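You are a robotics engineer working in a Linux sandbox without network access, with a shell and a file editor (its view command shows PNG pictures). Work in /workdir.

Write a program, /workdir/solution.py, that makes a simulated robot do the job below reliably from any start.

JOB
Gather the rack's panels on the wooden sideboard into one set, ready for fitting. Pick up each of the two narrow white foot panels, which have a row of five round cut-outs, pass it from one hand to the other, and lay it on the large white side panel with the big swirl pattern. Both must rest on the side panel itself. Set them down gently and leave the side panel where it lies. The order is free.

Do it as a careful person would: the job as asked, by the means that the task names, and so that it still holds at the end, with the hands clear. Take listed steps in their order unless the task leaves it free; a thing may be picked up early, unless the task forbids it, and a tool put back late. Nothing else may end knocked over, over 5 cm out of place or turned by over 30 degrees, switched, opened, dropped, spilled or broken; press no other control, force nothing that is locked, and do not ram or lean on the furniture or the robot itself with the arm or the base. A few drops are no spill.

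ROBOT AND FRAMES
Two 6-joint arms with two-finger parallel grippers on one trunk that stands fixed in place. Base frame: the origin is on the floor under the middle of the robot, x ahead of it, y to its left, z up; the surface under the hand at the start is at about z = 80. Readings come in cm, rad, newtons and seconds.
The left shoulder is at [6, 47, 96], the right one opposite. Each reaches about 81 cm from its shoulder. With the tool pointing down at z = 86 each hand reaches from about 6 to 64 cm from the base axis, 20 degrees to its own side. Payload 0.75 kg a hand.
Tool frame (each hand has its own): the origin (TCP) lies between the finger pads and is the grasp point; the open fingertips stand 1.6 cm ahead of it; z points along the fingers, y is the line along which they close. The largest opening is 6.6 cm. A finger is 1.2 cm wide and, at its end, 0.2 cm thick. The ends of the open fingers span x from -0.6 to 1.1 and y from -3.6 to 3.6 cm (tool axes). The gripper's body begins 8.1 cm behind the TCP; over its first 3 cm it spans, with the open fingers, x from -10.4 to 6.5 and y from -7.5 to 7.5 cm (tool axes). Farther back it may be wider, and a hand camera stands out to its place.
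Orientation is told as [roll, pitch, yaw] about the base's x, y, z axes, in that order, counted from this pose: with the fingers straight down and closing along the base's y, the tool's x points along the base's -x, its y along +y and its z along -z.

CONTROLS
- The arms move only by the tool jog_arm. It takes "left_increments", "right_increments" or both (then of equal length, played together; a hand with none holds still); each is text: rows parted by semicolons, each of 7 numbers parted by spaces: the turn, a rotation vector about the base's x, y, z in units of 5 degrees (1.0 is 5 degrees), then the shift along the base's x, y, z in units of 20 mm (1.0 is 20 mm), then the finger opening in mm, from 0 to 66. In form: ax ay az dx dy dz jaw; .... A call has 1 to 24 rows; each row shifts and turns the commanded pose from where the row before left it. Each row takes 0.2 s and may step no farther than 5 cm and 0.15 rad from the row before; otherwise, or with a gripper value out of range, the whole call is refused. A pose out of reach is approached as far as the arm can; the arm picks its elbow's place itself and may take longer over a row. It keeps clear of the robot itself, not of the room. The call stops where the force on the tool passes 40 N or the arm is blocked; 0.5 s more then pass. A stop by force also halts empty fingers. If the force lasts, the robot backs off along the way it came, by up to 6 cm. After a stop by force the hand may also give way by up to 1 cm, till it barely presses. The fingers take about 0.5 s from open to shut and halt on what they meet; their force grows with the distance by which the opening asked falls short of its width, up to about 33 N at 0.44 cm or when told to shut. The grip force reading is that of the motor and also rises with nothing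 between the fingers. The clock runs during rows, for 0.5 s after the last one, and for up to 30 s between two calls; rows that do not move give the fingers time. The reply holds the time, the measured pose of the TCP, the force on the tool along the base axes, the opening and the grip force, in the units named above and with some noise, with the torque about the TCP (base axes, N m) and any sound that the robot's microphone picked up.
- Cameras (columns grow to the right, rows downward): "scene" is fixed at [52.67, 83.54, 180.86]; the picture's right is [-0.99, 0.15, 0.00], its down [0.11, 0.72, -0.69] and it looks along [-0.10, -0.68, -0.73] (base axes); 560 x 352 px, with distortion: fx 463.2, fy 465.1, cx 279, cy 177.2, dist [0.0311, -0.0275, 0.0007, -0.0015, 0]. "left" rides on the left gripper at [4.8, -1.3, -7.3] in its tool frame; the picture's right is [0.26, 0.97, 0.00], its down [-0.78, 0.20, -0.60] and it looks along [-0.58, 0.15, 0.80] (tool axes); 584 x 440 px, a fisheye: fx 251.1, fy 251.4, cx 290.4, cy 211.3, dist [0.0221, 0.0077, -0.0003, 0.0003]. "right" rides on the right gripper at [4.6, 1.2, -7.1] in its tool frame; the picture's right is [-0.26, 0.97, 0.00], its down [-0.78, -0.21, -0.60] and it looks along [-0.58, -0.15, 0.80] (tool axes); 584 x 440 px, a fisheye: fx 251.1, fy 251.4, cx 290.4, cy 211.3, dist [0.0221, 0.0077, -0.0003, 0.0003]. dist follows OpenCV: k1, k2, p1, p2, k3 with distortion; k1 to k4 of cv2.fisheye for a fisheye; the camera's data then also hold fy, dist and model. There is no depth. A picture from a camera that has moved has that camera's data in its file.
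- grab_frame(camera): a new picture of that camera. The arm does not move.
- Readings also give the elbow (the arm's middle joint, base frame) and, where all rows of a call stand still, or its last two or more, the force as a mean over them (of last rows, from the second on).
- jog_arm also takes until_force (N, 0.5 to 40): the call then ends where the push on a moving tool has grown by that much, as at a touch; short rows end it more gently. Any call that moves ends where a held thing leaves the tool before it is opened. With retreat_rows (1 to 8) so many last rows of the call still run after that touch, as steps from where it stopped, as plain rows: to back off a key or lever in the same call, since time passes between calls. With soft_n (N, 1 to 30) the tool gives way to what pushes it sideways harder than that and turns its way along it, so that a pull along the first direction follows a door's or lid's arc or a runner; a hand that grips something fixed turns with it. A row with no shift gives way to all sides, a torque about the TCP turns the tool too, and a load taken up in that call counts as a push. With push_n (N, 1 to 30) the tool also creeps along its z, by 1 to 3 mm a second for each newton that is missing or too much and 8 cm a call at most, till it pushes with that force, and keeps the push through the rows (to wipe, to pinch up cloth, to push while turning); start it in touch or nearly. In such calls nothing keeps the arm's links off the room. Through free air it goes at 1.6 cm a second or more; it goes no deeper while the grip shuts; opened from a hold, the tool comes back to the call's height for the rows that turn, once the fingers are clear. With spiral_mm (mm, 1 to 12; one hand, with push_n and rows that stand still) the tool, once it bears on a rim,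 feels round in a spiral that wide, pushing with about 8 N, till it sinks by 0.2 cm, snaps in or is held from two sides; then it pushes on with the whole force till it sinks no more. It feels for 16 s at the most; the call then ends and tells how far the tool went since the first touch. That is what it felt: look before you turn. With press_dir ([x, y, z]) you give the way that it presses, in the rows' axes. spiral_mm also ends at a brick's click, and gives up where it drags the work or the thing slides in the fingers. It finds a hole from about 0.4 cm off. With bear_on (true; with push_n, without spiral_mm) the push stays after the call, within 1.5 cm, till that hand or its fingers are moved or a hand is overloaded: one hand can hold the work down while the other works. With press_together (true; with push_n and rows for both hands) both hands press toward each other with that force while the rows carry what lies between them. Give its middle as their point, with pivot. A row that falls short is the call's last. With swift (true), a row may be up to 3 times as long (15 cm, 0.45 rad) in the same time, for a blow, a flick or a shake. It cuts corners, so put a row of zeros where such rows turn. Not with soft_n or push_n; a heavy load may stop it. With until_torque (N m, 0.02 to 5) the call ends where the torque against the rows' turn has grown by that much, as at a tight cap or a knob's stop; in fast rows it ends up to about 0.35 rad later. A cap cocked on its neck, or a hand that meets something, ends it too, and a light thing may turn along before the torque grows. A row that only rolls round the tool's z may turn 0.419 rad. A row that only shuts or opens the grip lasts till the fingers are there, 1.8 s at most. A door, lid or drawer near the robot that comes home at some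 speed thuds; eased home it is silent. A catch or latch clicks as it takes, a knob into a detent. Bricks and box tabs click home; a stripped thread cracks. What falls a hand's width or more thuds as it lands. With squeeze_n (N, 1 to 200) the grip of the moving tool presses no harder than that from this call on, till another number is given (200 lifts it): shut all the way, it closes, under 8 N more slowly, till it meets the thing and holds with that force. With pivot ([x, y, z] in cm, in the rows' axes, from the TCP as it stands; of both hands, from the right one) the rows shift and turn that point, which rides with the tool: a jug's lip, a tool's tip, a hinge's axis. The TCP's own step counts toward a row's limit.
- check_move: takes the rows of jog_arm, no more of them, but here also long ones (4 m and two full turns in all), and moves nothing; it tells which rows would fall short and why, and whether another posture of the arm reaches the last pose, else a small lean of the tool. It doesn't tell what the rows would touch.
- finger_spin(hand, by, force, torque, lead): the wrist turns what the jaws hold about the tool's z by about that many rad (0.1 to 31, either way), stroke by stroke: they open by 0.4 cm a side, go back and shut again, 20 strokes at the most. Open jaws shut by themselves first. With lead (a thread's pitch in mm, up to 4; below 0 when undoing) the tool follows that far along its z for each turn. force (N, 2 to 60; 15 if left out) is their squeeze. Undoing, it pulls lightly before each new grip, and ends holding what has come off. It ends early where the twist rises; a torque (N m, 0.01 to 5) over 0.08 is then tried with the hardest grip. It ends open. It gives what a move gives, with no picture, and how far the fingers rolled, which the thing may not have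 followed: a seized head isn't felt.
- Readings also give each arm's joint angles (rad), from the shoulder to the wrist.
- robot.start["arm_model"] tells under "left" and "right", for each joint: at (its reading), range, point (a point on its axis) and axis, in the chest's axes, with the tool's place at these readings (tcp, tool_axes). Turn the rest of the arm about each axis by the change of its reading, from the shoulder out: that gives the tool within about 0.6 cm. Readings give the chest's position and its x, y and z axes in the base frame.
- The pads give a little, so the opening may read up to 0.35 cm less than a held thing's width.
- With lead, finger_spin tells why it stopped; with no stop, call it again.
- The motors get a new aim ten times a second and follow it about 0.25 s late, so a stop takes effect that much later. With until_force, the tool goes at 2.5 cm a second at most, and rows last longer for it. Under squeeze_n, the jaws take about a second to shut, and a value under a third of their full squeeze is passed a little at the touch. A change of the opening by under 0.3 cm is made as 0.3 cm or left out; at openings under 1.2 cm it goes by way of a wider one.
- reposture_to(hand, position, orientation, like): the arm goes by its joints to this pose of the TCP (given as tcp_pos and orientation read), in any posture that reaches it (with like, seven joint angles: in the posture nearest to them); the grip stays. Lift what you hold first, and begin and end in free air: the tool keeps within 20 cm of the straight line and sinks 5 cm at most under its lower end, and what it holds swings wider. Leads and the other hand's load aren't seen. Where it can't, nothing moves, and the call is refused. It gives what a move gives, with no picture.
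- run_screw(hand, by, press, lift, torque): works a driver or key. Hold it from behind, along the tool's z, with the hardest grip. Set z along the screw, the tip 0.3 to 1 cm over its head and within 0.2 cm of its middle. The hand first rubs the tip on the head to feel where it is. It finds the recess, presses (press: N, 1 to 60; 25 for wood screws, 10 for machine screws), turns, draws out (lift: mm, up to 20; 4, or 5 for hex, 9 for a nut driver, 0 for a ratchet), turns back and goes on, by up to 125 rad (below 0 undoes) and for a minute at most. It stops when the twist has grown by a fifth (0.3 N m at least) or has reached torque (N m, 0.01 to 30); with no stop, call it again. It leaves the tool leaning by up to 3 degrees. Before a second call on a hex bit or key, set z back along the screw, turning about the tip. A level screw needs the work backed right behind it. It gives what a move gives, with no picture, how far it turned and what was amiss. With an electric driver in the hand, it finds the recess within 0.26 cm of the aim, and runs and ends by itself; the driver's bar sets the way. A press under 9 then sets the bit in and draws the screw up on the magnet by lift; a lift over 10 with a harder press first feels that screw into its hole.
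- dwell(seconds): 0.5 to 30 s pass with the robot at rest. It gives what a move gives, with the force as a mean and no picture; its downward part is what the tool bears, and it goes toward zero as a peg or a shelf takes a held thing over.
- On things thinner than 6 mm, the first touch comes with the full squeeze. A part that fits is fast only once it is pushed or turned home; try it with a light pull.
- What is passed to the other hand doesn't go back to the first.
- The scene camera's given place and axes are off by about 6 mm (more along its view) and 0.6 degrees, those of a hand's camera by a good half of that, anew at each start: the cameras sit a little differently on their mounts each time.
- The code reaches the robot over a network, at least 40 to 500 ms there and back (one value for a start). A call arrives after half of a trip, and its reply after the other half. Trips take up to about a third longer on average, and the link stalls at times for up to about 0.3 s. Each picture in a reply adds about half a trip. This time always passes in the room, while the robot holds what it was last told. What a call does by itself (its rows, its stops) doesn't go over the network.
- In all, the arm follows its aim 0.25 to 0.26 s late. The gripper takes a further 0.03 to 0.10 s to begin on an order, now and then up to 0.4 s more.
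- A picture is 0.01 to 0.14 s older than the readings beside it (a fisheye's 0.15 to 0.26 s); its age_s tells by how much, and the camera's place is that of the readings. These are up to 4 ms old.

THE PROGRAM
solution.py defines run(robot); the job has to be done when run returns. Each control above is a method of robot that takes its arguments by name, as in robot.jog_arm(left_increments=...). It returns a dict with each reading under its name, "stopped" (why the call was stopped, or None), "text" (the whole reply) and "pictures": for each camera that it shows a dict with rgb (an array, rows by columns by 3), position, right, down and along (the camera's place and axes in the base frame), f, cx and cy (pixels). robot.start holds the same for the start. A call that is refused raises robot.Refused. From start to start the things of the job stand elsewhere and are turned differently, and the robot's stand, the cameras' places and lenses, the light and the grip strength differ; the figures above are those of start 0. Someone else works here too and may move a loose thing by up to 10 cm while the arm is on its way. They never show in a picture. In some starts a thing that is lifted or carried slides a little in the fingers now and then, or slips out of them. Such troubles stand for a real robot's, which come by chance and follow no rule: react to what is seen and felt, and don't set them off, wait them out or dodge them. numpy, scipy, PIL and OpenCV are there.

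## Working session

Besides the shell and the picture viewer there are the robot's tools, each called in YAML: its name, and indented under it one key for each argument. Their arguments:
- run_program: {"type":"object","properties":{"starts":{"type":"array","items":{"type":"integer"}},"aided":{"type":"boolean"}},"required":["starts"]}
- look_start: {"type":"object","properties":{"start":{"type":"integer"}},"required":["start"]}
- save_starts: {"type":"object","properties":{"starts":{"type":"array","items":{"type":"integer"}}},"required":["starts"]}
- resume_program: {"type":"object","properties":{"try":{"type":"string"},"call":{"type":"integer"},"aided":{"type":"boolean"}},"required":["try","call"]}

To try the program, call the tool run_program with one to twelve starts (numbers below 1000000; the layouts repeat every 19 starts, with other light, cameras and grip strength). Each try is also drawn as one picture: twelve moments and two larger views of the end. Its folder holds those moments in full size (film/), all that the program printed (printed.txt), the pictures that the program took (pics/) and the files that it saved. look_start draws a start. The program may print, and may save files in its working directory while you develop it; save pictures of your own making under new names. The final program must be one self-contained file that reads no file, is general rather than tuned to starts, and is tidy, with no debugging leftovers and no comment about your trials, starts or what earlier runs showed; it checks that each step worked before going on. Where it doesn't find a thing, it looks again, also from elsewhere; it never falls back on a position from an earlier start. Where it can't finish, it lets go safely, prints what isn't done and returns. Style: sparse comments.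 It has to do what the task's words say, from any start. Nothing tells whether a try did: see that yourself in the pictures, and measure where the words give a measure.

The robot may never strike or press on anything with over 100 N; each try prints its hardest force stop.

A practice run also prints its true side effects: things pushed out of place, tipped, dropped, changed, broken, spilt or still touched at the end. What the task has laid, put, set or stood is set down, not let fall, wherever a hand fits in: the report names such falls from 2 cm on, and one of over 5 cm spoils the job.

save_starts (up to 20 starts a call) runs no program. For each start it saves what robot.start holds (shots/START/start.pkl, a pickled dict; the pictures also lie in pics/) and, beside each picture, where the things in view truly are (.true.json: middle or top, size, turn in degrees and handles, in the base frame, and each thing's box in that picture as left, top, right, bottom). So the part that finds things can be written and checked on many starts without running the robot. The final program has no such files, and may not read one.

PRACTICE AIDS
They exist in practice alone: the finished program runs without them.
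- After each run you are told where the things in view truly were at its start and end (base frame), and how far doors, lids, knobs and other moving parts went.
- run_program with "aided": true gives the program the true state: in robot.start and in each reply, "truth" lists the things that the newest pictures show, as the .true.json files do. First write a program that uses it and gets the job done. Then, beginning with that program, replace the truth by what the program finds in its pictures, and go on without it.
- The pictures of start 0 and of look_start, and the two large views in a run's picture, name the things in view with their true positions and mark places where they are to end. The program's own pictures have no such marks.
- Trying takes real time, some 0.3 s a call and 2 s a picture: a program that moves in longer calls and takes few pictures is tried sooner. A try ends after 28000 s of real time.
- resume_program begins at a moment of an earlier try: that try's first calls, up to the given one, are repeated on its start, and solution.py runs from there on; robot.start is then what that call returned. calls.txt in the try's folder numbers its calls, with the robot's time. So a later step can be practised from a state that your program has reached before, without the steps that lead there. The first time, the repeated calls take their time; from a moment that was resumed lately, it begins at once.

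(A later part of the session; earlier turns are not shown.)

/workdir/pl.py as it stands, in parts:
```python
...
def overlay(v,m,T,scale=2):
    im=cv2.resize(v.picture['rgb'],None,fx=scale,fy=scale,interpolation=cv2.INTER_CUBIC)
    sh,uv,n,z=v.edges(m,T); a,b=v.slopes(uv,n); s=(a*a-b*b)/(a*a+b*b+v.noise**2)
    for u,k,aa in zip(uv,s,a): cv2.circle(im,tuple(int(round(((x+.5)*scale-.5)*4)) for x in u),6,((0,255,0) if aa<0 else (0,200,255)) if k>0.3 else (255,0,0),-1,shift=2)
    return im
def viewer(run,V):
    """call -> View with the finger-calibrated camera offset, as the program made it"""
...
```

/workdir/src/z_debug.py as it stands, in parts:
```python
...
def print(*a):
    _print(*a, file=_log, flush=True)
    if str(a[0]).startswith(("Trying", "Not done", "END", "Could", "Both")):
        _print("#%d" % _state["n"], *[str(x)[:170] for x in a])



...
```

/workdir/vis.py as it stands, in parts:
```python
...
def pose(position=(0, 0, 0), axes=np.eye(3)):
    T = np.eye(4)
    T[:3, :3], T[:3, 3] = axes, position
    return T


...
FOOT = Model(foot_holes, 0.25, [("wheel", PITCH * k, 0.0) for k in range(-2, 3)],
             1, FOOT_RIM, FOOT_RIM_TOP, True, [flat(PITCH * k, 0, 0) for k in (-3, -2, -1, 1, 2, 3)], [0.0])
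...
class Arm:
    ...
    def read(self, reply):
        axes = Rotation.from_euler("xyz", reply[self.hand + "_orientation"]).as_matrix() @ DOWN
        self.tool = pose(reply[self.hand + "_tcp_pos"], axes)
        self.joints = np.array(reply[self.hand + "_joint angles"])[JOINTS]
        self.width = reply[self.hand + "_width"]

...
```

```bash
cd /workdir && cat src/e_job.py src/z_debug.py
```

```text
# ---------------------------------------------------------------- the job

def rests_well(laid):
    """Whether a foot panel, given in the side panel's frame, lies flat across both rims."""
    corners = apply(laid, [(x, y, 0) for x in (-SIDE_RIM, SIDE_RIM) for y in (-FOOT_RIM, FOOT_RIM)])
    return (abs(laid[0, 3]) < 2.2 and abs(laid[1, 0]) < 0.15 and np.all(abs(corners[:, 1]) < 14)
            and np.all(abs(corners[:, 2] - LAID_Z) < 1.4))


def pegs(laid):
    """Where a foot panel's four pegs end, along the side panel."""
    return apply(laid, [(x, y, 0) for x in (-16, 16) for y in (-PEG, PEG)])[:, 1]


class Job:
    def __init__(self, robot):
        self.robot = robot
        self.arms = []
        self.arms += [Arm(robot, hand, self.arms) for hand in ("left", "right")]
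        self.side = flat(50, 0, TABLE_Z + FLOOR)
        self.wall_x = None
        self.passed = set()         # hands that have been passed their foot panel
        self.laid = {}              # by the hand that laid it: a foot panel in the side panel's frame
        self.loose = None           # last known pose of the foot panel in work

    # ------------------------------------------------------------ finding

    def find_side(self, scene):
        fit = scene.best(SIDE, self.side, (22, 45), heights=(0,))
        for y in (14, 0, 28):
            for arm in self.arms:
                if fit is None:
                    arm.face(self.side[:3, 3] + [0, y * arm.side, 0])
                    fit = arm.look().best(SIDE, self.side, (22, 45))
                    self.park(arm)
        if fit is None:
            raise Trouble("the side panel is not to be seen")
        self.side = facing(levelled(fit.T, TABLE_Z + FLOOR), [1, 0, 0])
        self.wall_x = self.side[0, 3] + WALL
        self.arms[1].lamp_y = self.side[1, 3] - LAMP_Y

    def is_loose(self, foot):
        others = [self.side @ laid for laid in self.laid.values()]
        return not any(abs(apply(inv(T), foot[:3, 3])[1]) < 5 and abs(foot[:3, 0] @ T[:3, 1]) < 0.15 for T in others)

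    def guess_foot(self, arm, scene):
        """Where the scene camera sees a foot panel on this arm's side, else the middle of that side."""
        area = flat(*self.side[:3, 3] + [0, 33 * arm.side, 0])
        fit = scene.best(FOOT, area, (20, 28), heights=(0,), accept=self.is_loose)
        return area if fit is None else fit.T

    def find_foot(self, arm):
        centre = np.r_[self.loose[:2, 3], TABLE_Z + FLOOR]
        for x, y in ((0, 0), (-6, -12), (-6, 12), (4, 0), (0, -24), (0, 24)):
            point = centre + [x, y * arm.side, 0]
            arm.face(point)
            fit = arm.look().best(FOOT, flat(*point), (20, 24), heights=(-1.5, 1.5, 4), accept=self.is_loose)
            if fit is not None:
                return fit.T
        raise Trouble("the foot panel is not to be seen")

    def watch(self, arm, side, foot):
        """The poses of the side panel and of a foot panel above it, from one picture."""
        view = arm.look()
        foot = view.track(FOOT, foot, accept=self.is_loose)
        if foot is None:
            raise Trouble("the foot panel does not show above the side panel")
        view.hide(foot)
        for laid in self.laid.values():
            other = view.track(FOOT, side @ laid)
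            view.hide(side @ laid if other is None else other)
        seen = view.track(SIDE, side)
        if seen is None:
            raise Trouble("the side panel does not show")
        if view.judge(SIDE, side).score < 0.9 * view.judge(SIDE, seen).score:
            side = seen
        if gap(side, self.side) > 5:
            self.side = levelled(side, TABLE_Z + FLOOR)
            raise Trouble("the side panel has been moved")
        return side, facing(foot, side[:3, 0])

    # ------------------------------------------------------------ taking

    def take(self, arm, foot, giver=None):
        """Bring the fingers down astride the rim, looking again at each height, and pinch it."""
        heights, stage = (7.0, 3.8, 1.5, 0.0, -0.4, -0.8), 0
        for _ in range(16):
            if stage == 0:
                if arm.stretch(arm.grip(foot, 0)) > REACH:
                    raise Trouble("the foot panel is out of reach")
                arm.follow([arm.grip(foot, heights[0])], jaw=WIDE)
            seen = arm.look().track(FOOT, foot, stage > 0, self.is_loose)
            if seen is None or (giver and not giver.holding):
                raise Trouble("the foot panel is no longer there")
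            moved = gap(seen, foot) > (4 if stage == 0 else 2)
            self.loose = foot = seen
            along, across, height = arm.off_grip(foot)
            if moved or (stage > 1 and abs(across) > 1.0):
                if stage > 0:
                    arm.draw_back()
                stage = 0
                continue
            if stage >= 3 and height < 0.42:
                arm.set_jaw(0)
                arm.held = inv(arm.tool) @ foot
                return self.check_grip(arm)
            if stage not in (1, 2) or (abs(along) < 1.0 and abs(across) < 0.6):
                stage += 1
            if stage == len(heights):
                break
            arm.nudge(arm.grip(foot, heights[stage]), jaw=NARROW, speed=2.0 if stage < 2 else 0.7, touching=stage > 2)
        raise Trouble("the fingers did not get down to the rim")

    def check_grip(self, arm):
        """Make sure that the panel is in the fingers, and see how it sits there."""
        if not arm.holding:
            raise Trouble("the %s hand is empty" % arm.hand)
        seen = arm.look().track(FOOT, arm.tool @ arm.held, True, self.is_loose)
        if seen is not None and norm(arm.off_grip(seen)) < 4:
            arm.held = inv(arm.tool) @ seen
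        self.loose = arm.tool @ arm.held

    def pick(self, arm):
        foot = self.find_foot(arm)
        outward = foot[:3, 3] - arm.shoulder
        self.take(arm, facing(foot, outward + [norm(outward), 0, 0]))

    def carry(self, arm, goal):
        """Lift the panel and swing it to the goal, with its ends short of the wall."""
        start, above = arm.tool @ arm.held, levelled(goal, CARRY_Z)
        start = shifted(start, [0, 0, max(0.0, CARRY_Z - start[2, 3])])
        halfway = flat(*(start[:3, 3] + above[:3, 3]) / 2, (yaw_of(start) + yaw_of(goal)) / 2)
        limit = max(self.wall_x - 3, farthest(start), farthest(goal))
        path = [shifted(T, [min(0, limit - farthest(T)), 0, 0]) for T in in_steps([start, halfway, above], 2.5)]
        arm.follow([T @ inv(arm.held) for T in path + [goal]], speed=3.0)
        self.check_grip(arm)
        if norm(self.loose[:3, 3] - goal[:3, 3]) > 2 or tilt_of(self.loose) > 0.07:
            arm.nudge(goal @ inv(arm.held), speed=1.5)
            self.check_grip(arm)

    def park(self, arm):
        arm.face(self.side[:3, 3] + [0, 33 * arm.side, 0])

    def hand_over(self, giver, taker):
        self.carry(giver, flat(min(self.side[0, 3] - 4, 44), 0, CARRY_Z, -giver.side * np.pi / 2))
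        self.take(taker, self.loose @ flat(0, 0, 0, np.pi), giver)
        self.passed.add(taker)
        giver.let_go()
        self.park(giver)
        self.check_grip(taker)

    # ------------------------------------------------------------ laying

    def free_place(self, arm):
        """This arm's half of the side panel, clear of the pegs of a foot panel in the other half."""
        y = max([SLOT] + [np.max(arm.side * pegs(laid)) + PEG + 1.6 for laid in self.laid.values()])
        return flat(0, arm.side * min(y, 9.6), LAID_Z)

    def lay(self, arm, watcher):
        """Set the panel down across the rims while the free hand's camera watches."""
        place = self.free_place(arm)
        self.carry(arm, levelled(self.side @ place, HOVER_Z))
        watcher.face(apply(self.side, place[:3, 3]), 30.0)
        heights, stage, stalled = (4.0, 1.5, -0.5, -0.8, -1.1), 0, False
        side, foot = self.side, self.loose
        for _ in range(12):
            side, foot = self.watch(watcher, side, foot)
            if not arm.holding:
                raise Trouble("the %s hand is empty" % arm.hand)
            off = inv(side @ place) @ foot
            ends = apply(off, [[-SIDE_RIM, 0, 0], [SIDE_RIM, 0, 0]])
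            if stage >= 2 and ends[:, 2].max() < (1.2 if stalled else 0.5):
                arm.let_go()
                self.laid[arm] = inv(side) @ foot
                return self.park(watcher)
            lined_up = off[2, 3] < heights[stage] + 1.5 and abs(ends[:, 1]).max() < 0.7 and abs(off[0, 3]) < 0.9
            if stage >= 2 or lined_up:
                stage += 1
            if stage == len(heights):
                break
            goal = arm.tool @ arm.held @ inv(off) @ flat(0, 0, heights[stage]) @ inv(arm.held)
            arm.nudge(goal, speed=0.9 if stage < 2 else 0.35, touching=stage >= 2)
            stalled = arm.tool[2, 3] > goal[2, 3] + 0.4
            foot = side @ place @ flat(0, 0, max(0, heights[stage]))
        raise Trouble("the foot panel did not come down on the rims")

    def inspect(self, arm):
        """Look from above whether the panel that this arm laid rests on the side panel alone."""
        arm.face(apply(self.side, self.laid[arm][:3, 3]), 30.0)
        self.loose = self.side @ self.laid.pop(arm)
        side, foot = self.watch(arm, self.side, self.loose)
        laid = inv(side) @ foot
        apart = all(np.min(arm.side * pegs(laid)) > np.max(arm.side * pegs(other)) for other in self.laid.values())
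        if not (apart and rests_well(laid)):
            raise Trouble("the foot panel does not rest well on the rims")
        self.laid[arm] = laid
        self.park(arm)

    # ------------------------------------------------------------ the whole

    def back_off(self, giver, taker):
        """After trouble: leave the panel in one hand at most, and take empty hands out of the way."""
        for arm in (giver, taker):
            if arm.held is not None:
                self.loose = arm.tool @ arm.held
        if taker.holding:
            self.passed.add(taker)
        keeper = taker if taker in self.passed else giver
        for arm in self.arms:
            if not (arm is keeper and arm.holding):
                if arm.jaw < WIDE:
                    arm.let_go()
                self.park(arm)

    def transfer(self, giver, taker):
        """Do what is left of picking, passing, laying and checking one foot panel."""
        for attempt in range(8):
            try:
                if attempt:
                    self.back_off(giver, taker)
                if taker not in self.passed:
                    if not giver.holding:
                        self.pick(giver)
                    self.hand_over(giver, taker)
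                if taker not in self.laid:
                    if not taker.holding:
                        self.pick(taker)
                    self.lay(taker, giver)
                return self.inspect(taker)
            except Trouble as trouble:
                print("Trying again:", trouble)
        raise Trouble("too many tries")

    def do(self):
        scene = View(self.robot.start["pictures"]["scene"])
        self.find_side(scene)
        left, right = self.arms
        self.park(right)
        for giver, taker in ((left, right), (right, left)):
            self.loose = self.guess_foot(giver, scene)
            self.transfer(giver, taker)
        self.transfer(left, right)

    def give_up(self):
        """Set down what is held and take both hands away."""
        for arm in sorted(self.arms, key=lambda arm: arm.holding):
            try:
                if arm.holding:
                    arm.put_down()
                elif arm.jaw < WIDE:
                    arm.let_go()
                self.park(arm)
            except Trouble as trouble:
                print("Could not clear a hand:", trouble)


def run(robot):
    job = Job(robot)
    try:
        job.do()
        print("Both foot panels lie on the side panel.")
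    except Trouble as trouble:
        job.give_up()
        print("Not done (%s): %d of the 2 foot panels still to be laid." % (trouble, 2 - len(job.laid)))


# ---- development hooks (not part of the final program)
import time as _time, pickle as _pickle
np.set_printoptions(suppress=True, precision=2, linewidth=220)
_state = {"n": 0, "truth": None, "t": 0, "jogs": []}
_print, _log = print, open("log.txt", "w")


def print(*a):
    _print(*a, file=_log, flush=True)
    if str(a[0]).startswith(("Trying", "Not done", "END", "Could", "Both")):
        _print("#%d" % _state["n"], *[str(x)[:170] for x in a])



def _fmt(T):
    e = np.degrees(Rotation.from_matrix(T[:3, :3]).as_euler("xyz"))
    return "[%.2f %.2f %.2f | r%.1f p%.1f y%.1f]" % (*T[:3, 3], *e)


class _Spy:
    def __init__(self, robot):
        self._r, self.start, self.Refused = robot, robot.start, robot.Refused

    def __getattr__(self, name):
        f = getattr(self._r, name)

        def call(**kw):
            r = f(**kw)
            _state["n"] += 1
            _state["t"] = r.get("t", _state["t"])
            if name == "grab_frame":
                tr = [(t["name"][6:10], t["centre"], t["yaw"], t["tilt"]) for t in r.get("truth", []) if "panel" in t["name"] and "goal" not in t["name"]]
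                if tr != _state["truth"] and tr:
                    print("      TRUTH", tr)
                _state["truth"] = tr
                print("  #%d pic %s" % (_state["n"], kw["camera"]))
            elif name == "jog_arm":
                _state["jogs"].append((kw, {k: v for k, v in r.items() if k != "pictures"}))
                for h in ("left", "right"):
                    if h + "_increments" in kw:
                        print("  #%d t%.1f %s rows%d -> %s F%s w%.2f g%.0f %s" % (_state["n"], r["t"], h[0], kw[h + "_increments"].count(";") + 1, r[h + "_tcp_pos"], r[h + "_ft_force"], r[h + "_width"], r[h + "_gripper_force"], r["stopped"] or ""))
                extra = [l for l in r["text"].splitlines() if not l.startswith(("t:", "left_", "right_", "chest", "left joints", "right joints", "stop"))]
                if extra:
                    print("      TEXT", extra)
            return r
        return call


_find = View.find
def _find2(self, model, *a, **k):
    t0 = _time.process_time()
    fits = _find(self, model, *a, **k)
    print("      find %s %.1fs" % ("FOOT" if model is FOOT else "SIDE", _time.process_time() - t0), " ".join("%d/%.2f/0 %s" % (f.score, f.quality, _fmt(f.T)) for f in fits[:1]), [int(f.score) for f in fits[1:]])
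    return fits
View.find = _find2

_off = Arm.off_grip
def _off2(self, panel):
    o = _off(self, panel)
    print("      off_grip", o, np.degrees(turn_of(panel[:3, :3].T @ self.tool[:3, :3] @ self.grip(panel, 0)[:3, :3].T @ panel[:3, :3])))
    return o
Arm.off_grip = _off2


def _wrap(name):
    f = getattr(Job, name)

    def g(self, *a, **k):
        print("==", name, " ".join(x.hand if isinstance(x, Arm) else _fmt(x) if isinstance(x, np.ndarray) and x.shape == (4, 4) else "" for x in a))
        r = f(self, *a, **k)
        if name == "watch" and r is not None:
            print("      REL", _fmt(inv(r[0]) @ r[1]))
        return r
    setattr(Job, name, g)


for _n in ("find_foot", "take", "check_grip", "carry", "let_go", "hand_over", "watch", "lay", "park", "back_off", "inspect", "put_down"):
    if hasattr(Job, _n):
        _wrap(_n)
_run = run


def run(robot):
    try:
        _run(_Spy(robot))
    finally:
        _pickle.dump(({k: v for k, v in robot.start.items() if k != "pictures"}, _state["jogs"]), open("jogs.pkl", "wb"))
    print("END t", _state["t"], "calls", _state["n"])


_nudge = Arm.nudge
def _nudge2(self, target, **how):
    want = twist(self.tool, target); q = np.linalg.solve(self.jacobian(), want); q0 = self.joints; w0 = self.way
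    _nudge(self, target, **how)
    e = twist(target, self.tool)
    print("      nudge", want[:3], "err", e[:3], np.degrees(e[3:]).round(1), "dq", (q * 1000).round().astype(int), "got", ((self.joints - q0) * 1000).round().astype(int), "way", w0.round(1), "sag", self.sag[:3])
Arm.nudge = _nudge2
```

View /workdir/tmp/a.png

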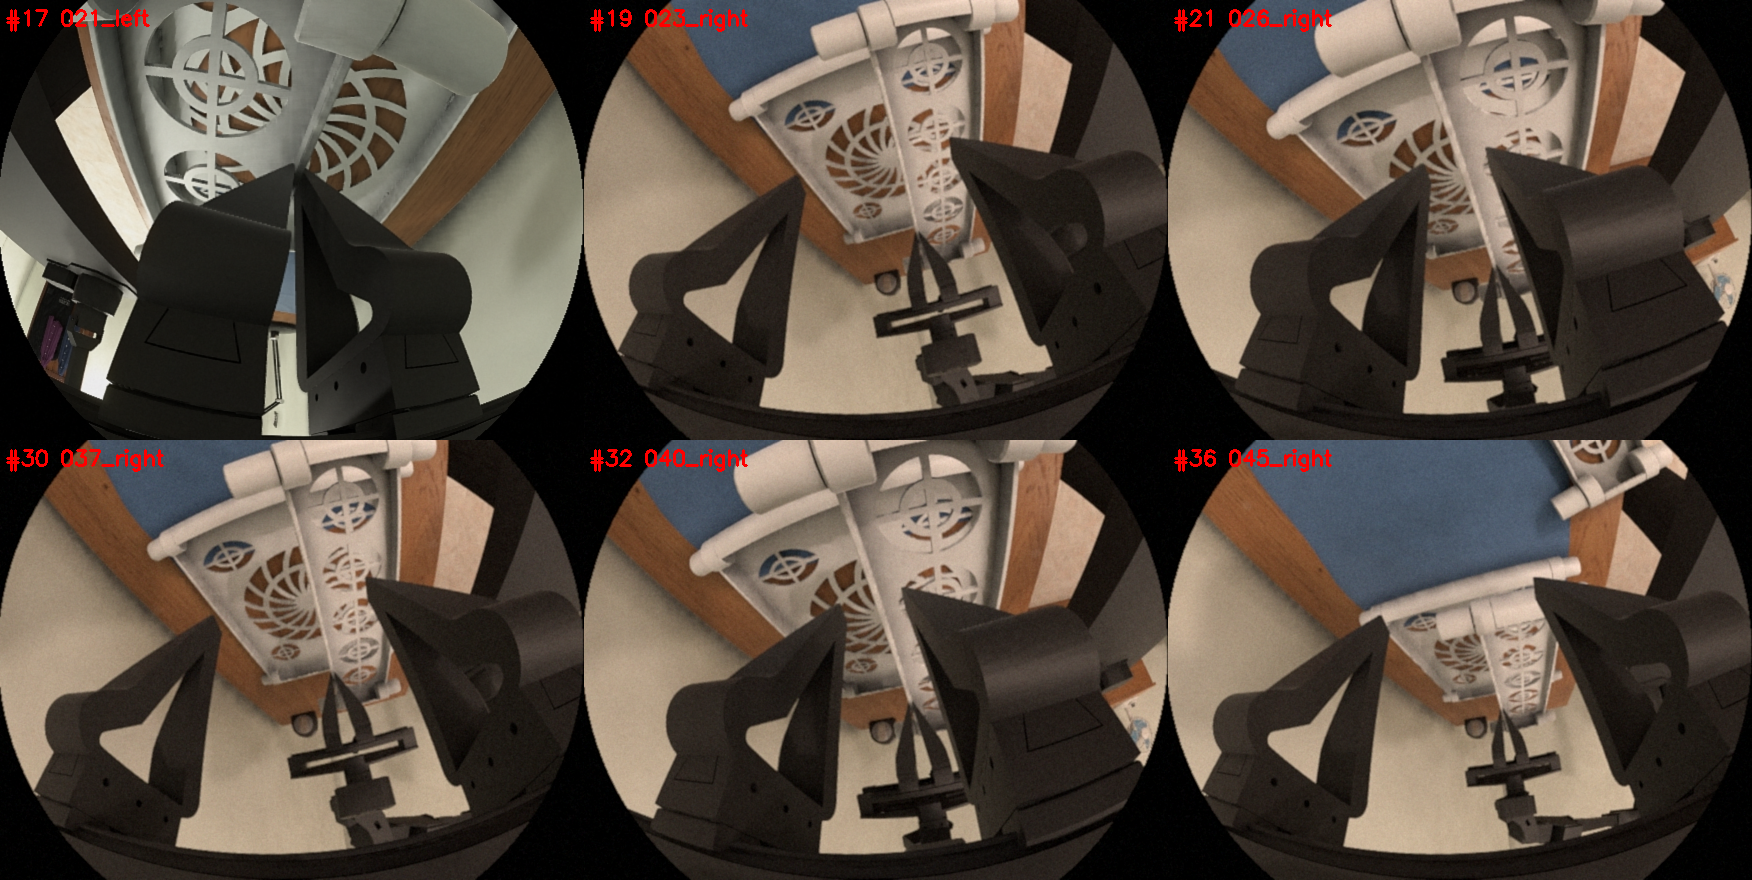

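```bash
cd /workdir && cat pl.py && cat summ.py && cat tmp/mkset.py && cat tmp/t6.py && ls runs 2>/dev/null | tail -30; ls
```

```text
import cv2,numpy as np,glob,re,os,json
def pics(run):
    run=glob.glob('/workdir/runs/%s'%run)[0]
    f=[x for x in sorted(glob.glob(run+'/pics/*.png')) if '/000_' not in x]
    calls=[int(l.split()[0]) for l in open(run+'/calls.txt') if 'grab_frame' in l][-len(f):]
    def load(c):
        x=dict(zip(calls,f))[c]; j=json.load(open(x[:-4]+'.json')); p=dict(j)
        p['rgb']=cv2.imread(x)[:,:,::-1].copy()
        for k in ('position','right','down','along','dist'): p[k]=np.array(p[k],float)
        return p
    return load
def overlay(v,m,T,scale=2):
    im=cv2.resize(v.picture['rgb'],None,fx=scale,fy=scale,interpolation=cv2.INTER_CUBIC)
    sh,uv,n,z=v.edges(m,T); a,b=v.slopes(uv,n); s=(a*a-b*b)/(a*a+b*b+v.noise**2)
    for u,k,aa in zip(uv,s,a): cv2.circle(im,tuple(int(round(((x+.5)*scale-.5)*4)) for x in u),6,((0,255,0) if aa<0 else (0,200,255)) if k>0.3 else (255,0,0),-1,shift=2)
    return im
def viewer(run,V):
    """call -> View with the finger-calibrated camera offset, as the program made it"""
    import pickle
    n=int(run.split('start')[1]); load=pics(run); d=glob.glob('/workdir/runs/%s'%run)[0]
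    st=pickle.load(open(d+'/jogs.pkl','rb'))[0] if os.path.exists(d+'/jogs.pkl') else pickle.load(open('/workdir/shots/%d/start.pkl'%n,'rb'))
    cal={}
    for h in ('left','right'):
        x=glob.glob(d+'/pics/000_%s.png'%h); x=x[0] if x else '/workdir/shots/%d/pics/000_%s.png'%(n,h)
        p=json.load(open(x[:-4]+'.json')); p['rgb']=cv2.imread(x)[:,:,::-1].copy()
        for k in ('position','right','down','along','dist'): p[k]=np.array(p[k],float)
        tool=V.pose(st[h+'_tcp_pos'],V.Rotation.from_euler('xyz',st[h+'_orientation']).as_matrix()@V.DOWN)
        cal[h]=(V.inv(tool)@V.camera_pose(p),V.camera_error(p,tool,st[h+'_width'])[0])
    def view(c,h):
        p=load(c)
        if h=='scene': return V.View(p)
        tool=V.camera_pose(p)@V.inv(cal[h][0]); v=V.View(p,tool[:3,:3]@cal[h][1]); v.tool=tool
        return v
    return view
import sys,re,glob,ast,numpy as np
np.set_printoptions(suppress=True,precision=1,linewidth=200)
for d in sorted(glob.glob('/workdir/runs/%s*'%sys.argv[1]),key=lambda x:int(x.split('start')[1])):
    L=open(d+'/log.txt').read().splitlines(); out=[]; phase=None; last=None; rel=None; F=None; grips=[]; lays=[]; qs=[]; jumps=[]; truth=None; widths=[]; n=0; hold=False
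    for i,l in enumerate(L):
        if l.startswith('=='):
            p=l.split()[1]
            if p=='inspect' and phase=='lay': lays.append('F%s %s>'%(F,rel))
            if p in('take','lay','inspect','find_foot','carry'): phase='lay' if (p=='carry' and phase=='lay') else p
            sub=p
        m=re.search(r'#(\d+) t\S+ \w rows\d+ -> .* F(\[.*\]) w(\S+) g(\d+)',l)
        if m:
            n=int(m[1]); f=np.array(ast.literal_eval(m[2])); hold=float(m[3])<0.6
            if hold: widths.append(float(m[3]))
        if 'nudge' in l and phase=='lay': F=int(f[2])
        m=re.search(r'off_grip (\[[^\]]*\])',l)
        if m and sub=='check_grip': o=np.array(m[1][1:-1].split(),float); grips.append(o)
        m=re.search(r'REL \[(\S+) (\S+) (\S+) \| r(\S+) p(\S+) y(\S+)\]',l)
        if m:
            rel='(%.1f %.1f z%.1f y%.0f)'%tuple(float(m[k]) for k in (1,2,3,6))
            if phase=='inspect' and lays and lays[-1].endswith('>'): lays[-1]+=rel
        if 'TRUTH' in l:
            t=ast.literal_eval(l.split('TRUTH')[1].strip())
            if truth and len(t)==len(truth) and phase in('find_foot','take') and not hold:
                for a,b in zip(t,truth):
                    if np.linalg.norm(np.array(a[1])-b[1])>1.5 and a[1][2]<85 and b[1][2]<85: jumps.append((n,b,a))
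            truth=t
    g=np.array(grips)
    print(d.split('/')[-1],'grip min',g.min(0),'max',g.max(0),'w',min(widths),max(widths),' '.join(lays),jumps or '')
"""collect (run, call, camera, logged pose, truth) for the foot fits of earlier runs"""
import sys,re,glob,os,pickle,ast; sys.path.insert(0,'/workdir')
import numpy as np
from scipy.spatial.transform import Rotation
out=[]
for run in sys.argv[1:]:
    d='/workdir/runs/'+run
    L=open(d+('/log.txt' if os.path.exists(d+'/log.txt') else '/printed.txt')).read().splitlines()
    truth=None;call=None;phase=None;first=False
    for l in L:
        if l.startswith('=='): phase=l.split()[1]; hand=l.split()[2] if len(l.split())>2 else ''
        if 'TRUTH' in l: truth=ast.literal_eval(l.split('TRUTH')[1].strip())
        m=re.match(r'\s+#(\d+) pic (\w+)',l)
        if m: call,cam,first=int(m[1]),m[2],True
        m=re.search(r'find FOOT \S+ (-?\d+)/(\S+)/(\d+) \[(\S+) (\S+) (\S+) \| r(\S+) p(\S+) y(\S+)\]',l)
        if m and first and call:
            first=False; v=[float(x) for x in m.groups()]
            T=np.eye(4);T[:3,3]=v[3:6];T[:3,:3]=Rotation.from_euler('xyz',v[6:],degrees=True).as_matrix()
            out.append(dict(run=run,call=call,cam=cam,phase=phase,T=T,score=v[0],q=v[1],truth=truth))
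pickle.dump(out,open('/workdir/tmp/set.pkl','wb'))
print(len(out))
for o in out:
    if o['q']<0.62: print(o['run'],o['call'],o['cam'],o['phase'],o['score'],o['q'],o['T'][:3,3],[t[1] for t in o['truth'] if t[0]=='foot'])
import sys,pickle,time; sys.path.insert(0,'/workdir')
import vis; from vis import *
from pl import viewer
np.set_printoptions(suppress=True,precision=2,linewidth=200)
S=[o for o in pickle.load(open('tmp/set.pkl','rb')) if o['q']<0.6 and o['phase'] in ('take','check_grip') and not(o['run']=='007_start2' and (o['call']>120 or o['call'] in (52,55)))]
L={r:viewer(r,vis) for r in {o['run'] for o in S}}
rng=np.random.default_rng(0)
P=[[pose(rng.uniform(-1,1,3)*[1,1,1.4],turn(rng.uniform(-1,1,3)*[.04,.07,.04])) for _ in range(3)] for o in S]
G=pose((-9,0,0))
def test(sharp,swing,heights,most):
    ok=[];t0=time.time(); bad=[]
    for o,ps in zip(S,P):
        v=L[o['run']](o['call'],o['cam']); T=o['T']
        if apply(inv(T),v.camera[:3,3])[0]>0: T=T@flat(0,0,0,np.pi)
        for p in ps:
            f=v.find(FOOT,T@G@p@inv(G),(2.9,2.9),swing,heights,most)[0]
            e=norm((facing(f.T,T[:3,0])@G)[:3,3]-(T@G)[:3,3]); ok.append(e<0.25)
            if e>=0.25: bad.append('%s/%d e%.1f q%.2f'%(o['run'][9:],o['call'],e,f.quality))
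    print(sharp,swing,heights,most,'ok %.3f'%np.mean(ok),'%.2fs'%((time.time()-t0)/len(ok)),bad[:12],flush=True)
for a in sys.argv[1:]: test(*eval(a))
006_start0
007_start0
007_start1
007_start13
007_start2
008_start1
008_start13
008_start2
009_start1
009_start13
009_start2
009_start4
010_start12
010_start18
010_start3
010_start5
010_start6
010_start7
010_start8
010_start9
011_start21
011_start23
011_start29
011_start30
011_start32
011_start33
011_start34
011_start35
011_start36
011_start38
__pycache__
brief.sh
build.sh
dev.py
fitdev.py
mont.py
mot.py
pics
pl.py
runs
shots
solution.py
src
start0
summ.py
tmp
vis.py
```

```bash
cd /workdir && python3 summ.py 011; grep -n "" runs/011_start32/log.txt | sed -n 40,110p | cut -c1-220
```

```text
011_start21 grip min [-0.1 -0.1  0.1] max [0.1 0.  0.3] w 0.21 0.21 F-6 (0.1 -7.6 z2.2 y-0)>(-0.1 -7.5 z2.5 y-2) F-6 (0.3 7.7 z2.4 y0)>(0.2 7.8 z2.4 y1) 
011_start23 grip min [-0.1 -0.   0.2] max [0.2 0.  0.3] w 0.21 0.21 F-6 (0.3 -7.7 z2.3 y-0)>(-0.1 -8.0 z3.1 y-2) F-5 (0.1 7.5 z2.0 y-1)>(-0.1 7.6 z2.4 y0) 
011_start29 grip min [-0.2 -0.   0.2] max [0.1 0.  0.3] w 0.22 0.23 F-5 (0.1 -7.5 z2.5 y-0)>(0.1 -7.3 z2.4 y-0) F-5 (0.3 7.3 z2.4 y-0)>(0.3 7.5 z2.1 y0) 
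011_start30 grip min [ 0.1 -0.   0.2] max [0.3 0.  0.4] w 0.22 0.22 F-5 (0.2 -7.5 z2.4 y-0)>(0.1 -7.6 z2.4 y-2) F-6 (0.4 7.5 z2.4 y-0)>(0.3 7.9 z2.3 y-0) 
011_start32 grip min [-0.1  0.   0.1] max [-0.   0.   0.2] w 0.18 0.22  
011_start33 grip min [-0.3 -0.   0.2] max [0.2 0.  0.4] w 0.2 0.23 F-9 (0.1 -7.8 z2.6 y1)>(-0.1 -7.5 z2.4 y1) F-7 (0.2 7.2 z2.5 y-0)>(0.4 7.7 z1.9 y-0) 
011_start34 grip min [ 0.  -0.   0.2] max [12.2  0.   0.6] w 0.19 0.22 F-6 (0.1 -7.3 z2.5 y-0)>(-0.1 -7.5 z2.5 y-1) F-7 (0.2 7.4 z2.2 y-1)>(0.2 7.5 z2.2 y-0) 
011_start35 grip min [-0.1 -0.   0.2] max [0.2 0.  0.6] w 0.21 0.21 F-7 (0.1 -7.5 z2.2 y0)>(0.3 -7.7 z2.4 y0) F-6 (0.1 7.6 z2.4 y-0)>(0.1 7.8 z2.4 y-0) 
011_start36 grip min [-0.3 -0.   0.2] max [0.2 0.  0.4] w 0.22 0.22 F-5 (0.2 -7.5 z2.2 y0)>(0.1 -7.3 z2.5 y-1) F-6 (0.2 7.6 z2.2 y-0)>(0.1 8.3 z2.9 y-2) 
011_start38 grip min [-0.1 -0.1  0.2] max [0.3 0.  0.5] w 0.19 0.22 F-7 (0.2 -7.5 z2.2 y0)>(-0.2 -7.6 z2.8 y-2) F-8 (0.3 7.5 z2.3 y-0)>(0.2 7.7 z2.2 y0) 
40:== carry left [44.00 0.00 90.50 | r0.0 p0.0 y-90.0]
41:  #15 t25.2 l rows24 -> [47.59, 9.52, 92.06] F[-15.5, 11.8, -2.6] w0.22 g33 
42:  #16 t26.3 l rows2 -> [47.63, 9.42, 92.07] F[-13.4, 10.3, -1.8] w0.22 g32 
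43:== check_grip left
44:      TRUTH [('foot', [43.9, 0.7, 90.4], -3.0, 4), ('side', [48.0, 5.0, 81.5], -180.0, 0), ('foot', [37.9, -34.9, 81.5], 24.0, 0)]
45:  #17 pic left
46:      find FOOT 0.2s 145/0.65/0 [43.82 0.19 90.18 | r-1.3 p0.9 y-90.4] [145, 145, 144]
47:      off_grip [-0.06  0.01  0.16] [-0.39 -0.71 -0.07]
48:== take right [43.82 0.19 90.18 | r1.3 p-0.9 y89.6] left
49:  #18 t29.6 r rows11 -> [47.94, -12.02, 98.96] F[-18.4, -12.9, -5.3] w6.59 g0 
50:      TRUTH [('foot', [43.8, 0.7, 90.4], -3.0, 4), ('side', [48.0, 5.0, 81.5], -180.0, 0), ('foot', [37.9, -34.9, 81.5], 24.0, 0)]
51:  #19 pic right
52:      find FOOT 0.3s 358/0.53/0 [43.01 1.22 88.95 | r-0.1 p-3.2 y89.3] [349, -166, -177, -274]
53:      find FOOT 0.9s 359/0.53/0 [43.00 1.23 88.95 | r-0.1 p-3.2 y89.3] [353, 233, -88, -126, -149, -162, -166]
54:      off_grip [-0.24 -1.4   9.07] [ 2.24  3.03 -0.14]
55:  #20 t32.6 r rows4 -> [46.43, -9.61, 93.09] F[19.6, 14.4, -0.8] w2.59 g0 
56:      nudge [-1.43  2.38 -5.14] err [-0.09 -0.04 -0.74] [-0.5  0.3  0.2] dq [  46  -41  253   30 -275  -42] got [  51   -3  211   39 -262  -49] way [ 1.  1. -1.  1.  1. -1.] sag [0.1  0.16 1.78]
57:      TRUTH [('foot', [43.8, 0.7, 90.3], -3.0, 4), ('side', [48.0, 5.0, 81.5], -180.0, 0), ('foot', [37.9, -34.9, 81.5], 24.0, 0)]
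58:  #21 pic right
59:      find FOOT 0.4s 62/0.27/0 [42.97 1.28 89.03 | r-0.8 p-3.1 y89.3] [62, 62, 57, -108, -195, -232, -236]
60:      find FOOT 0.9s 88/0.37/0 [42.82 -10.73 88.42 | r-1.7 p-3.2 y89.3] [83, -95, -106, -170, -219, -232, -323]
61:Trying again: the foot panel is no longer there
62:== back_off left right
63:  #22 t35.3 r rows2 -> [46.4, -9.62, 93.17] F[9.1, 6.8, -4.4] w2.59 g0 
64:  #23 t36.8 r rows4 -> [46.4, -9.61, 93.22] F[8.7, 6.9, -3.9] w2.59 g0 
65:  #24 t38.7 r rows6 -> [46.5, -10.13, 95.13] F[4.2, 2.9, -7.2] w2.59 g0 
66:      nudge [-0.  -0.5  1.2] err [ 0.1  -0.02  0.71] [ 0.4 -0.6  0.1] dq [ -8 -21  -5  -3  27   2] got [-11 -33  -9  -2  30   0] way [0. 0. 0. 0. 0. 0.] sag [0.03 0.2  1.07]
67:  #25 t40.3 r rows5 -> [46.39, -12.97, 101.59] F[1.5, 2.0, -7.2] w2.59 g0 
68:== park right
69:  #26 t43.2 r rows11 -> [42.18, -32.43, 98.27] F[14.7, 6.8, 1.8] w6.59 g0 
70:== hand_over left right
71:== carry left [44.00 0.00 90.50 | r0.0 p0.0 y-90.0]
72:  #27 t44.9 l rows5 -> [47.84, 9.12, 91.73] F[9.6, -6.8, 0.3] w0.22 g34 
73:== check_grip left
74:      TRUTH [('foot', [44.1, 0.4, 90.0], -3.0, 3), ('side', [48.0, 5.0, 81.5], -180.0, 0), ('foot', [37.9, -34.9, 81.5], 24.0, 0)]
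75:  #28 pic left
76:      find FOOT 0.3s 151/0.67/0 [44.11 -0.15 89.86 | r-0.4 p0.6 y-90.1] [151, 151, 146, -13, -23, -55, -66]
77:      off_grip [-0.05  0.    0.12] [-0.67 -0.98 -0.11]
78:== take right [44.11 -0.15 89.86 | r0.4 p-0.6 y89.9] left
79:  #29 t48.4 r rows11 -> [47.96, -12.02, 98.62] F[-17.0, -13.6, -5.8] w6.59 g0 
80:      TRUTH [('foot', [44.1, 0.4, 90.1], -3.0, 3), ('side', [48.0, 5.0, 81.5], -180.0, 0), ('foot', [37.9, -34.9, 81.5], 24.0, 0)]
81:  #30 pic right
82:      find FOOT 0.2s 355/0.53/0 [43.28 0.92 88.69 | r-0.7 p-2.8 y89.5] [339, -150, -153, -247]
83:      find FOOT 0.6s 355/0.53/0 [43.28 0.92 88.69 | r-0.7 p-2.8 y89.5] [345, 195, -85, -150, -153, -166, -173]
84:      off_grip [-0.14 -1.24  8.83] [ 1.74  2.83 -0.13]
85:  #31 t51.0 r rows4 -> [46.7, -9.83, 93.29] F[16.9, 10.9, 1.1] w2.59 g0 
86:      nudge [-1.21  2.13 -4.95] err [-0.06 -0.   -0.41] [-0.2  0.   0.2] dq [  39  -27  221   33 -247  -39] got [  44    1  187   40 -238  -47] way [ 1.  1. -1.  1.  1. -1.] sag [0.2  0.09 1.74]
87:  #32 pic right
88:      find FOOT 0.3s 73/0.28/0 [43.25 1.06 88.84 | r-2.2 p-2.8 y89.6] [70, 70, 66, -68, -146, -284]
89:      find FOOT 0.8s 109/0.41/0 [43.17 -10.95 88.29 | r-2.9 p-2.8 y89.6] [109, -89, -126, -153, -168, -210, -237]
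90:      off_grip [11.66 -0.05  3.12] [2.23 0.24 0.28]
91:  #33 t54.3 r rows6 -> [46.94, -10.36, 95.15] F[2.6, 2.8, -8.6] w2.59 g0 
92:      nudge [-0.02 -0.5   1.2 ] err [ 0.25 -0.1   0.63] [ 0.1 -0.6  0.1] dq [ -8 -21  -5  -2  27   2] got [-11 -22 -23  -7  39   1] way [ 1.   0.1  1.   1.  -1.  -1. ] sag [-0.04  0.24  1.12]
93:  #34 t56.0 r rows5 -> [46.77, -12.69, 101.83] F[0.0, 0.7, -8.0] w2.59 g0 
94:  #35 t57.7 r rows5 -> [46.09, -23.31, 96.12] F[17.0, 8.2, 0.4] w6.59 g0 
95:  #36 pic right
96:      find FOOT 0.4s 85/0.28/0 [42.73 -10.98 88.19 | r-2.8 p-2.6 y89.8] [5, -49, -124, -190, -198, -203, -242]
97:      find FOOT 1.0s 293/0.47/0 [42.79 1.17 88.64 | r-2.3 p-2.5 y89.6] [290, 288, -101, -138, -165, -178, -182]
98:      off_grip [-12.5   -0.14   6.79] [ 0.12 -0.32  0.06]
99:  #37 t61.0 r rows5 -> [46.04, -10.82, 97.62] F[-14.4, -12.1, -3.6] w6.59 g0 
100:      TRUTH [('foot', [44.1, 0.4, 90.2], -3.0, 3), ('side', [48.0, 5.0, 81.5], -180.0, 0), ('foot', [37.9, -34.9, 81.5], 24.0, 0)]
101:  #38 pic right
102:      find FOOT 0.4s 375/0.54/0 [43.41 1.00 88.87 | r-2.3 p-2.5 y89.4] [366, -28, -184, -222, -227, -275]
103:      find FOOT 0.9s 375/0.54/0 [43.41 1.00 88.87 | r-2.3 p-2.5 y89.4] [371, 51, -15, -92, -127, -188, -199]
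104:      off_grip [0.46 0.44 7.5 ] [-1.19 -0.37  0.34]
105:  #39 t63.9 r rows3 -> [46.8, -9.74, 94.14] F[-14.3, -10.5, -0.7] w2.59 g0 
106:      nudge [ 0.64  1.05 -3.64] err [ 0.07 -0.01  0.12] [0.2 0.3 0.1] dq [  8  74   0  12 -54  -6] got [  3  82 -21  17 -40  -9] way [ 1.  1. -1. -1.  1.  1.] sag [ 0.06 -0.01  0.51]
107:  #40 pic right
108:      find FOOT 0.4s 78/0.28/0 [43.33 1.05 88.86 | r-2.3 p-2.4 y89.6] [78, 75, 75, 71, 68]
109:      find FOOT 0.9s 127/0.45/0 [43.24 -10.95 88.38 | r-2.7 p-2.5 y89.6] [127, -103, -162, -177, -190, -203, -224]
110:      off_grip [12.04 -0.14  3.9 ] [ 0.65 -0.23  0.02]
```

```bash
cd /workdir && for d in runs/009* runs/010* runs/011*; do python3 - "$d" <<'E'
import sys,re,numpy as np
L=open(sys.argv[1]+'/log.txt').read().splitlines()
phase=None;first=False;out={}
ho=False
for l in L:
    if l.startswith('=='):
        p=l.split()[1]
        if p=='hand_over': ho=True
        if p in('lay','find_foot'): ho=False
        phase=p
    if ' pic ' in l: first=True
    m=re.search(r'find FOOT \S+ (-?\d+)/(\S+)/',l)
    if m and first:
        first=False; out.setdefault(phase+('H' if ho else ''),[]).append((float(m[2]),int(m[1])))
print(sys.argv[1][5:],' '.join('%s %.2f/%d'%(k,*min(v)) for k,v in out.items()))
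E
done
```

```text
009_start1 find_foot 0.86/580 take 0.81/201 check_grip 0.51/94 check_gripH 0.70/141 takeH 0.67/191 watch 0.63/424
009_start13 find_foot 0.90/641 take 0.73/226 check_grip 0.46/75 check_gripH 0.58/110 takeH 0.55/121 watch 0.69/513
009_start2 find_foot 0.88/684 take 0.81/274 check_grip 0.42/60 check_gripH 0.46/73 takeH 0.50/300 watch 0.53/344
009_start4 find_foot 0.87/740 take 0.83/623 check_grip 0.47/84 check_gripH 0.70/160 takeH 0.62/203 watch 0.61/435
010_start12 find_foot 0.89/625 take 0.82/283 check_grip 0.46/74 check_gripH 0.54/105 takeH 0.62/217 watch 0.61/417
010_start18 find_foot 0.84/608 take 0.82/294 check_grip 0.52/97 check_gripH 0.48/83 takeH 0.57/173 watch 0.65/463
010_start3 find_foot 0.86/643 take 0.82/269 check_grip 0.44/75 check_gripH 0.61/132 takeH 0.61/378 watch 0.33/130
010_start5 find_foot 0.89/743 take 0.83/640 check_grip 0.41/60 check_gripH 0.55/95 takeH 0.51/125 watch 0.59/374
010_start6 find_foot 0.86/720 take 0.84/669 check_grip 0.45/85 check_gripH 0.48/99 takeH 0.54/150 watch 0.59/374
010_start7 find_foot 0.89/752 take 0.84/272 check_grip 0.60/108 check_gripH 0.61/101 takeH 0.59/165 watch 0.66/458
010_start8 find_foot 0.89/693 take 0.85/284 check_grip 0.48/78 check_gripH 0.53/85 takeH 0.56/139 watch 0.65/459
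010_start9 find_foot 0.89/709 take 0.85/679 check_grip 0.49/89 check_gripH 0.59/116 takeH 0.57/142 watch 0.66/449
011_start21 find_foot 0.88/702 take 0.83/576 check_grip 0.48/82 check_gripH 0.49/88 takeH 0.55/141 watch 0.63/451
011_start23 find_foot 0.87/734 take 0.83/584 check_grip 0.47/86 check_gripH 0.68/169 takeH 0.61/160 watch 0.59/417
011_start29 find_foot 0.91/676 take 0.81/265 check_grip 0.50/102 check_gripH 0.59/91 takeH 0.57/383 watch 0.66/455
011_start30 find_foot 0.89/731 take 0.84/265 check_grip 0.47/80 check_gripH 0.67/138 takeH 0.61/166 watch 0.59/362
011_start32 find_foot 0.90/696 take 0.86/296 check_grip 0.96/257 check_gripH 0.65/145 takeH 0.25/50
011_start33 find_foot 0.86/716 take 0.83/265 check_grip 0.46/79 check_gripH 0.53/136 takeH 0.57/156 watch 0.61/425
011_start34 find_foot 0.88/689 take 0.79/287 check_grip 0.37/73 check_gripH 0.71/161 takeH 0.62/158 watch 0.62/418
011_start35 find_foot 0.85/667 take 0.79/603 check_grip 0.51/97 check_gripH 0.59/114 takeH 0.59/155 watch 0.66/493
011_start36 find_foot 0.89/590 take 0.84/275 check_grip 0.42/59 check_gripH 0.65/115 takeH 0.59/182 watch 0.60/406
011_start38 find_foot 0.86/723 take 0.82/646 check_grip 0.47/81 check_gripH 0.57/115 takeH 0.57/161 watch 0.65/470
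```

```bash
cd /workdir && cat > tmp/o1.py <<'E'
import sys; sys.path.insert(0,'/workdir')
import vis; from vis import *
from pl import *
V=viewer('011_start32',vis)
T=pose([42.97,1.28,89.03],Rotation.from_euler('xyz',[-0.8,-3.1,89.3],degrees=True).as_matrix())
v=V(21,'right'); print(v.noise)
a=overlay(v,FOOT,T,3)[:900,500:1500]
b=cv2.resize(v.picture['rgb'],None,fx=3,fy=3,interpolation=cv2.INTER_CUBIC)[:900,500:1500]
cv2.imwrite('tmp/a.png',np.hstack([a,b])[:,:,::-1])
E
python3 tmp/o1.py
```

```text
3.1417983
```

View /workdir/tmp/a.png

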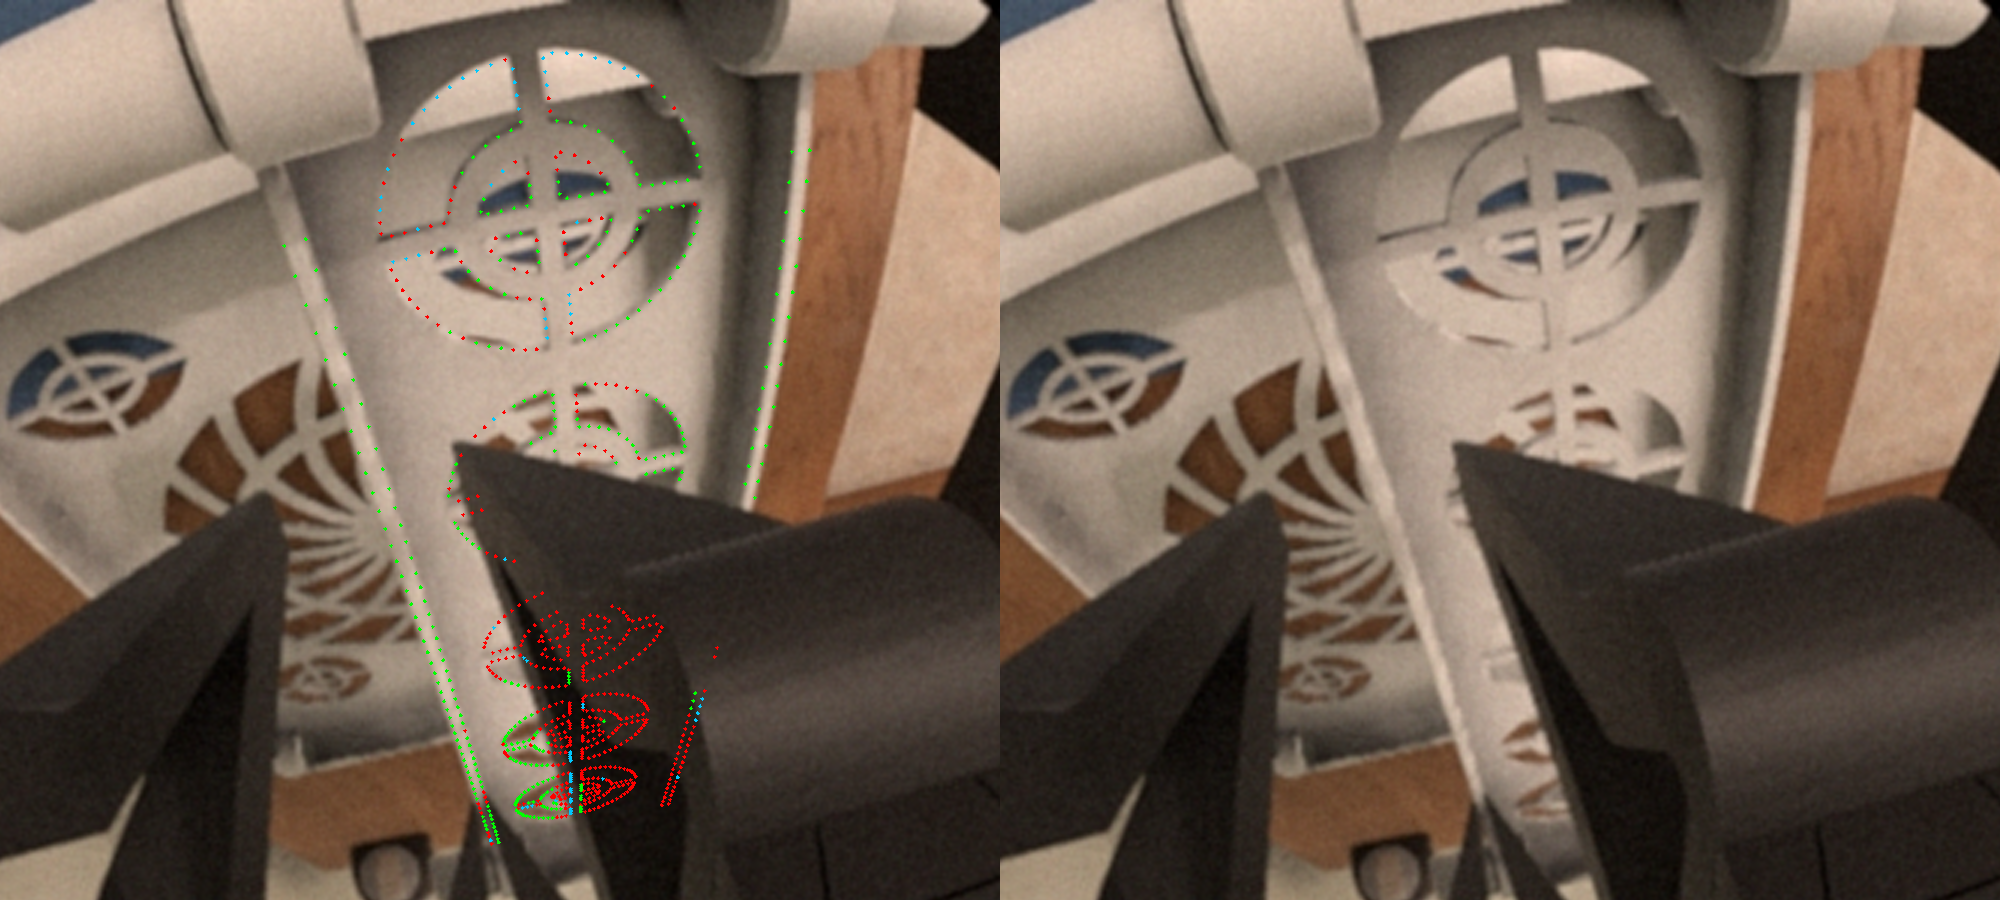

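```bash
cd /workdir && cat > tmp/o2.py <<'E'
import sys; sys.path.insert(0,'/workdir')
import vis; from vis import *
from pl import *
ims=[]
for run,c,h in [('011_start32',21,'right'),('011_start32',17,'left'),('011_start34',21,'right'),('011_start36',21,'right'),('010_start5',21,'right'),('009_start2',21,'right')]:
    V=viewer(run,vis)
    for cc in range(c,c+5):
        try: v=V(cc,h); break
        except KeyError: pass
    im=v.picture['rgb'].copy(); im[v.clear==0]=im[v.clear==0]//2+np.array([0,0,110],np.uint8); ims.append(im)
    rgb=v.picture['rgb'].astype(float); w=rgb.min(2); lv=np.percentile(w,92)
    print(run,cc,'level',lv,'white',rgb[w>lv].mean(0).round(),'finger',rgb[250:300,330:400].reshape(-1,3).mean(0).round(),rgb[250:300,450:500].reshape(-1,3).mean(0).round(), v.noise)
cv2.imwrite('tmp/a.png',np.vstack([np.hstack(ims[:3]),np.hstack(ims[3:])])[:,:,::-1])
E
python3 tmp/o2.py
```

```text
011_start32 21 level 148.0 white [203. 180. 161.] finger [60. 51. 43.] [39. 32. 27.] 3.1417983
011_start32 17 level 161.0 white [206. 204. 187.] finger [25. 24. 21.] [119. 119. 103.] 2.406796
011_start34 22 level 142.0 white [179. 168. 151.] finger [50. 46. 41.] [39. 35. 32.] 2.455664
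011_start36 21 level 179.0 white [199. 199. 196.] finger [109. 108. 101.] [32. 31. 30.] 2.652526
010_start5 21 level 171.0 white [186. 192. 185.] finger [51. 52. 50.] [32. 33. 32.] 3.664784
009_start2 21 level 159.0 white [169. 173. 171.] finger [48. 49. 48.] [33. 33. 34.] 3.4018512
```

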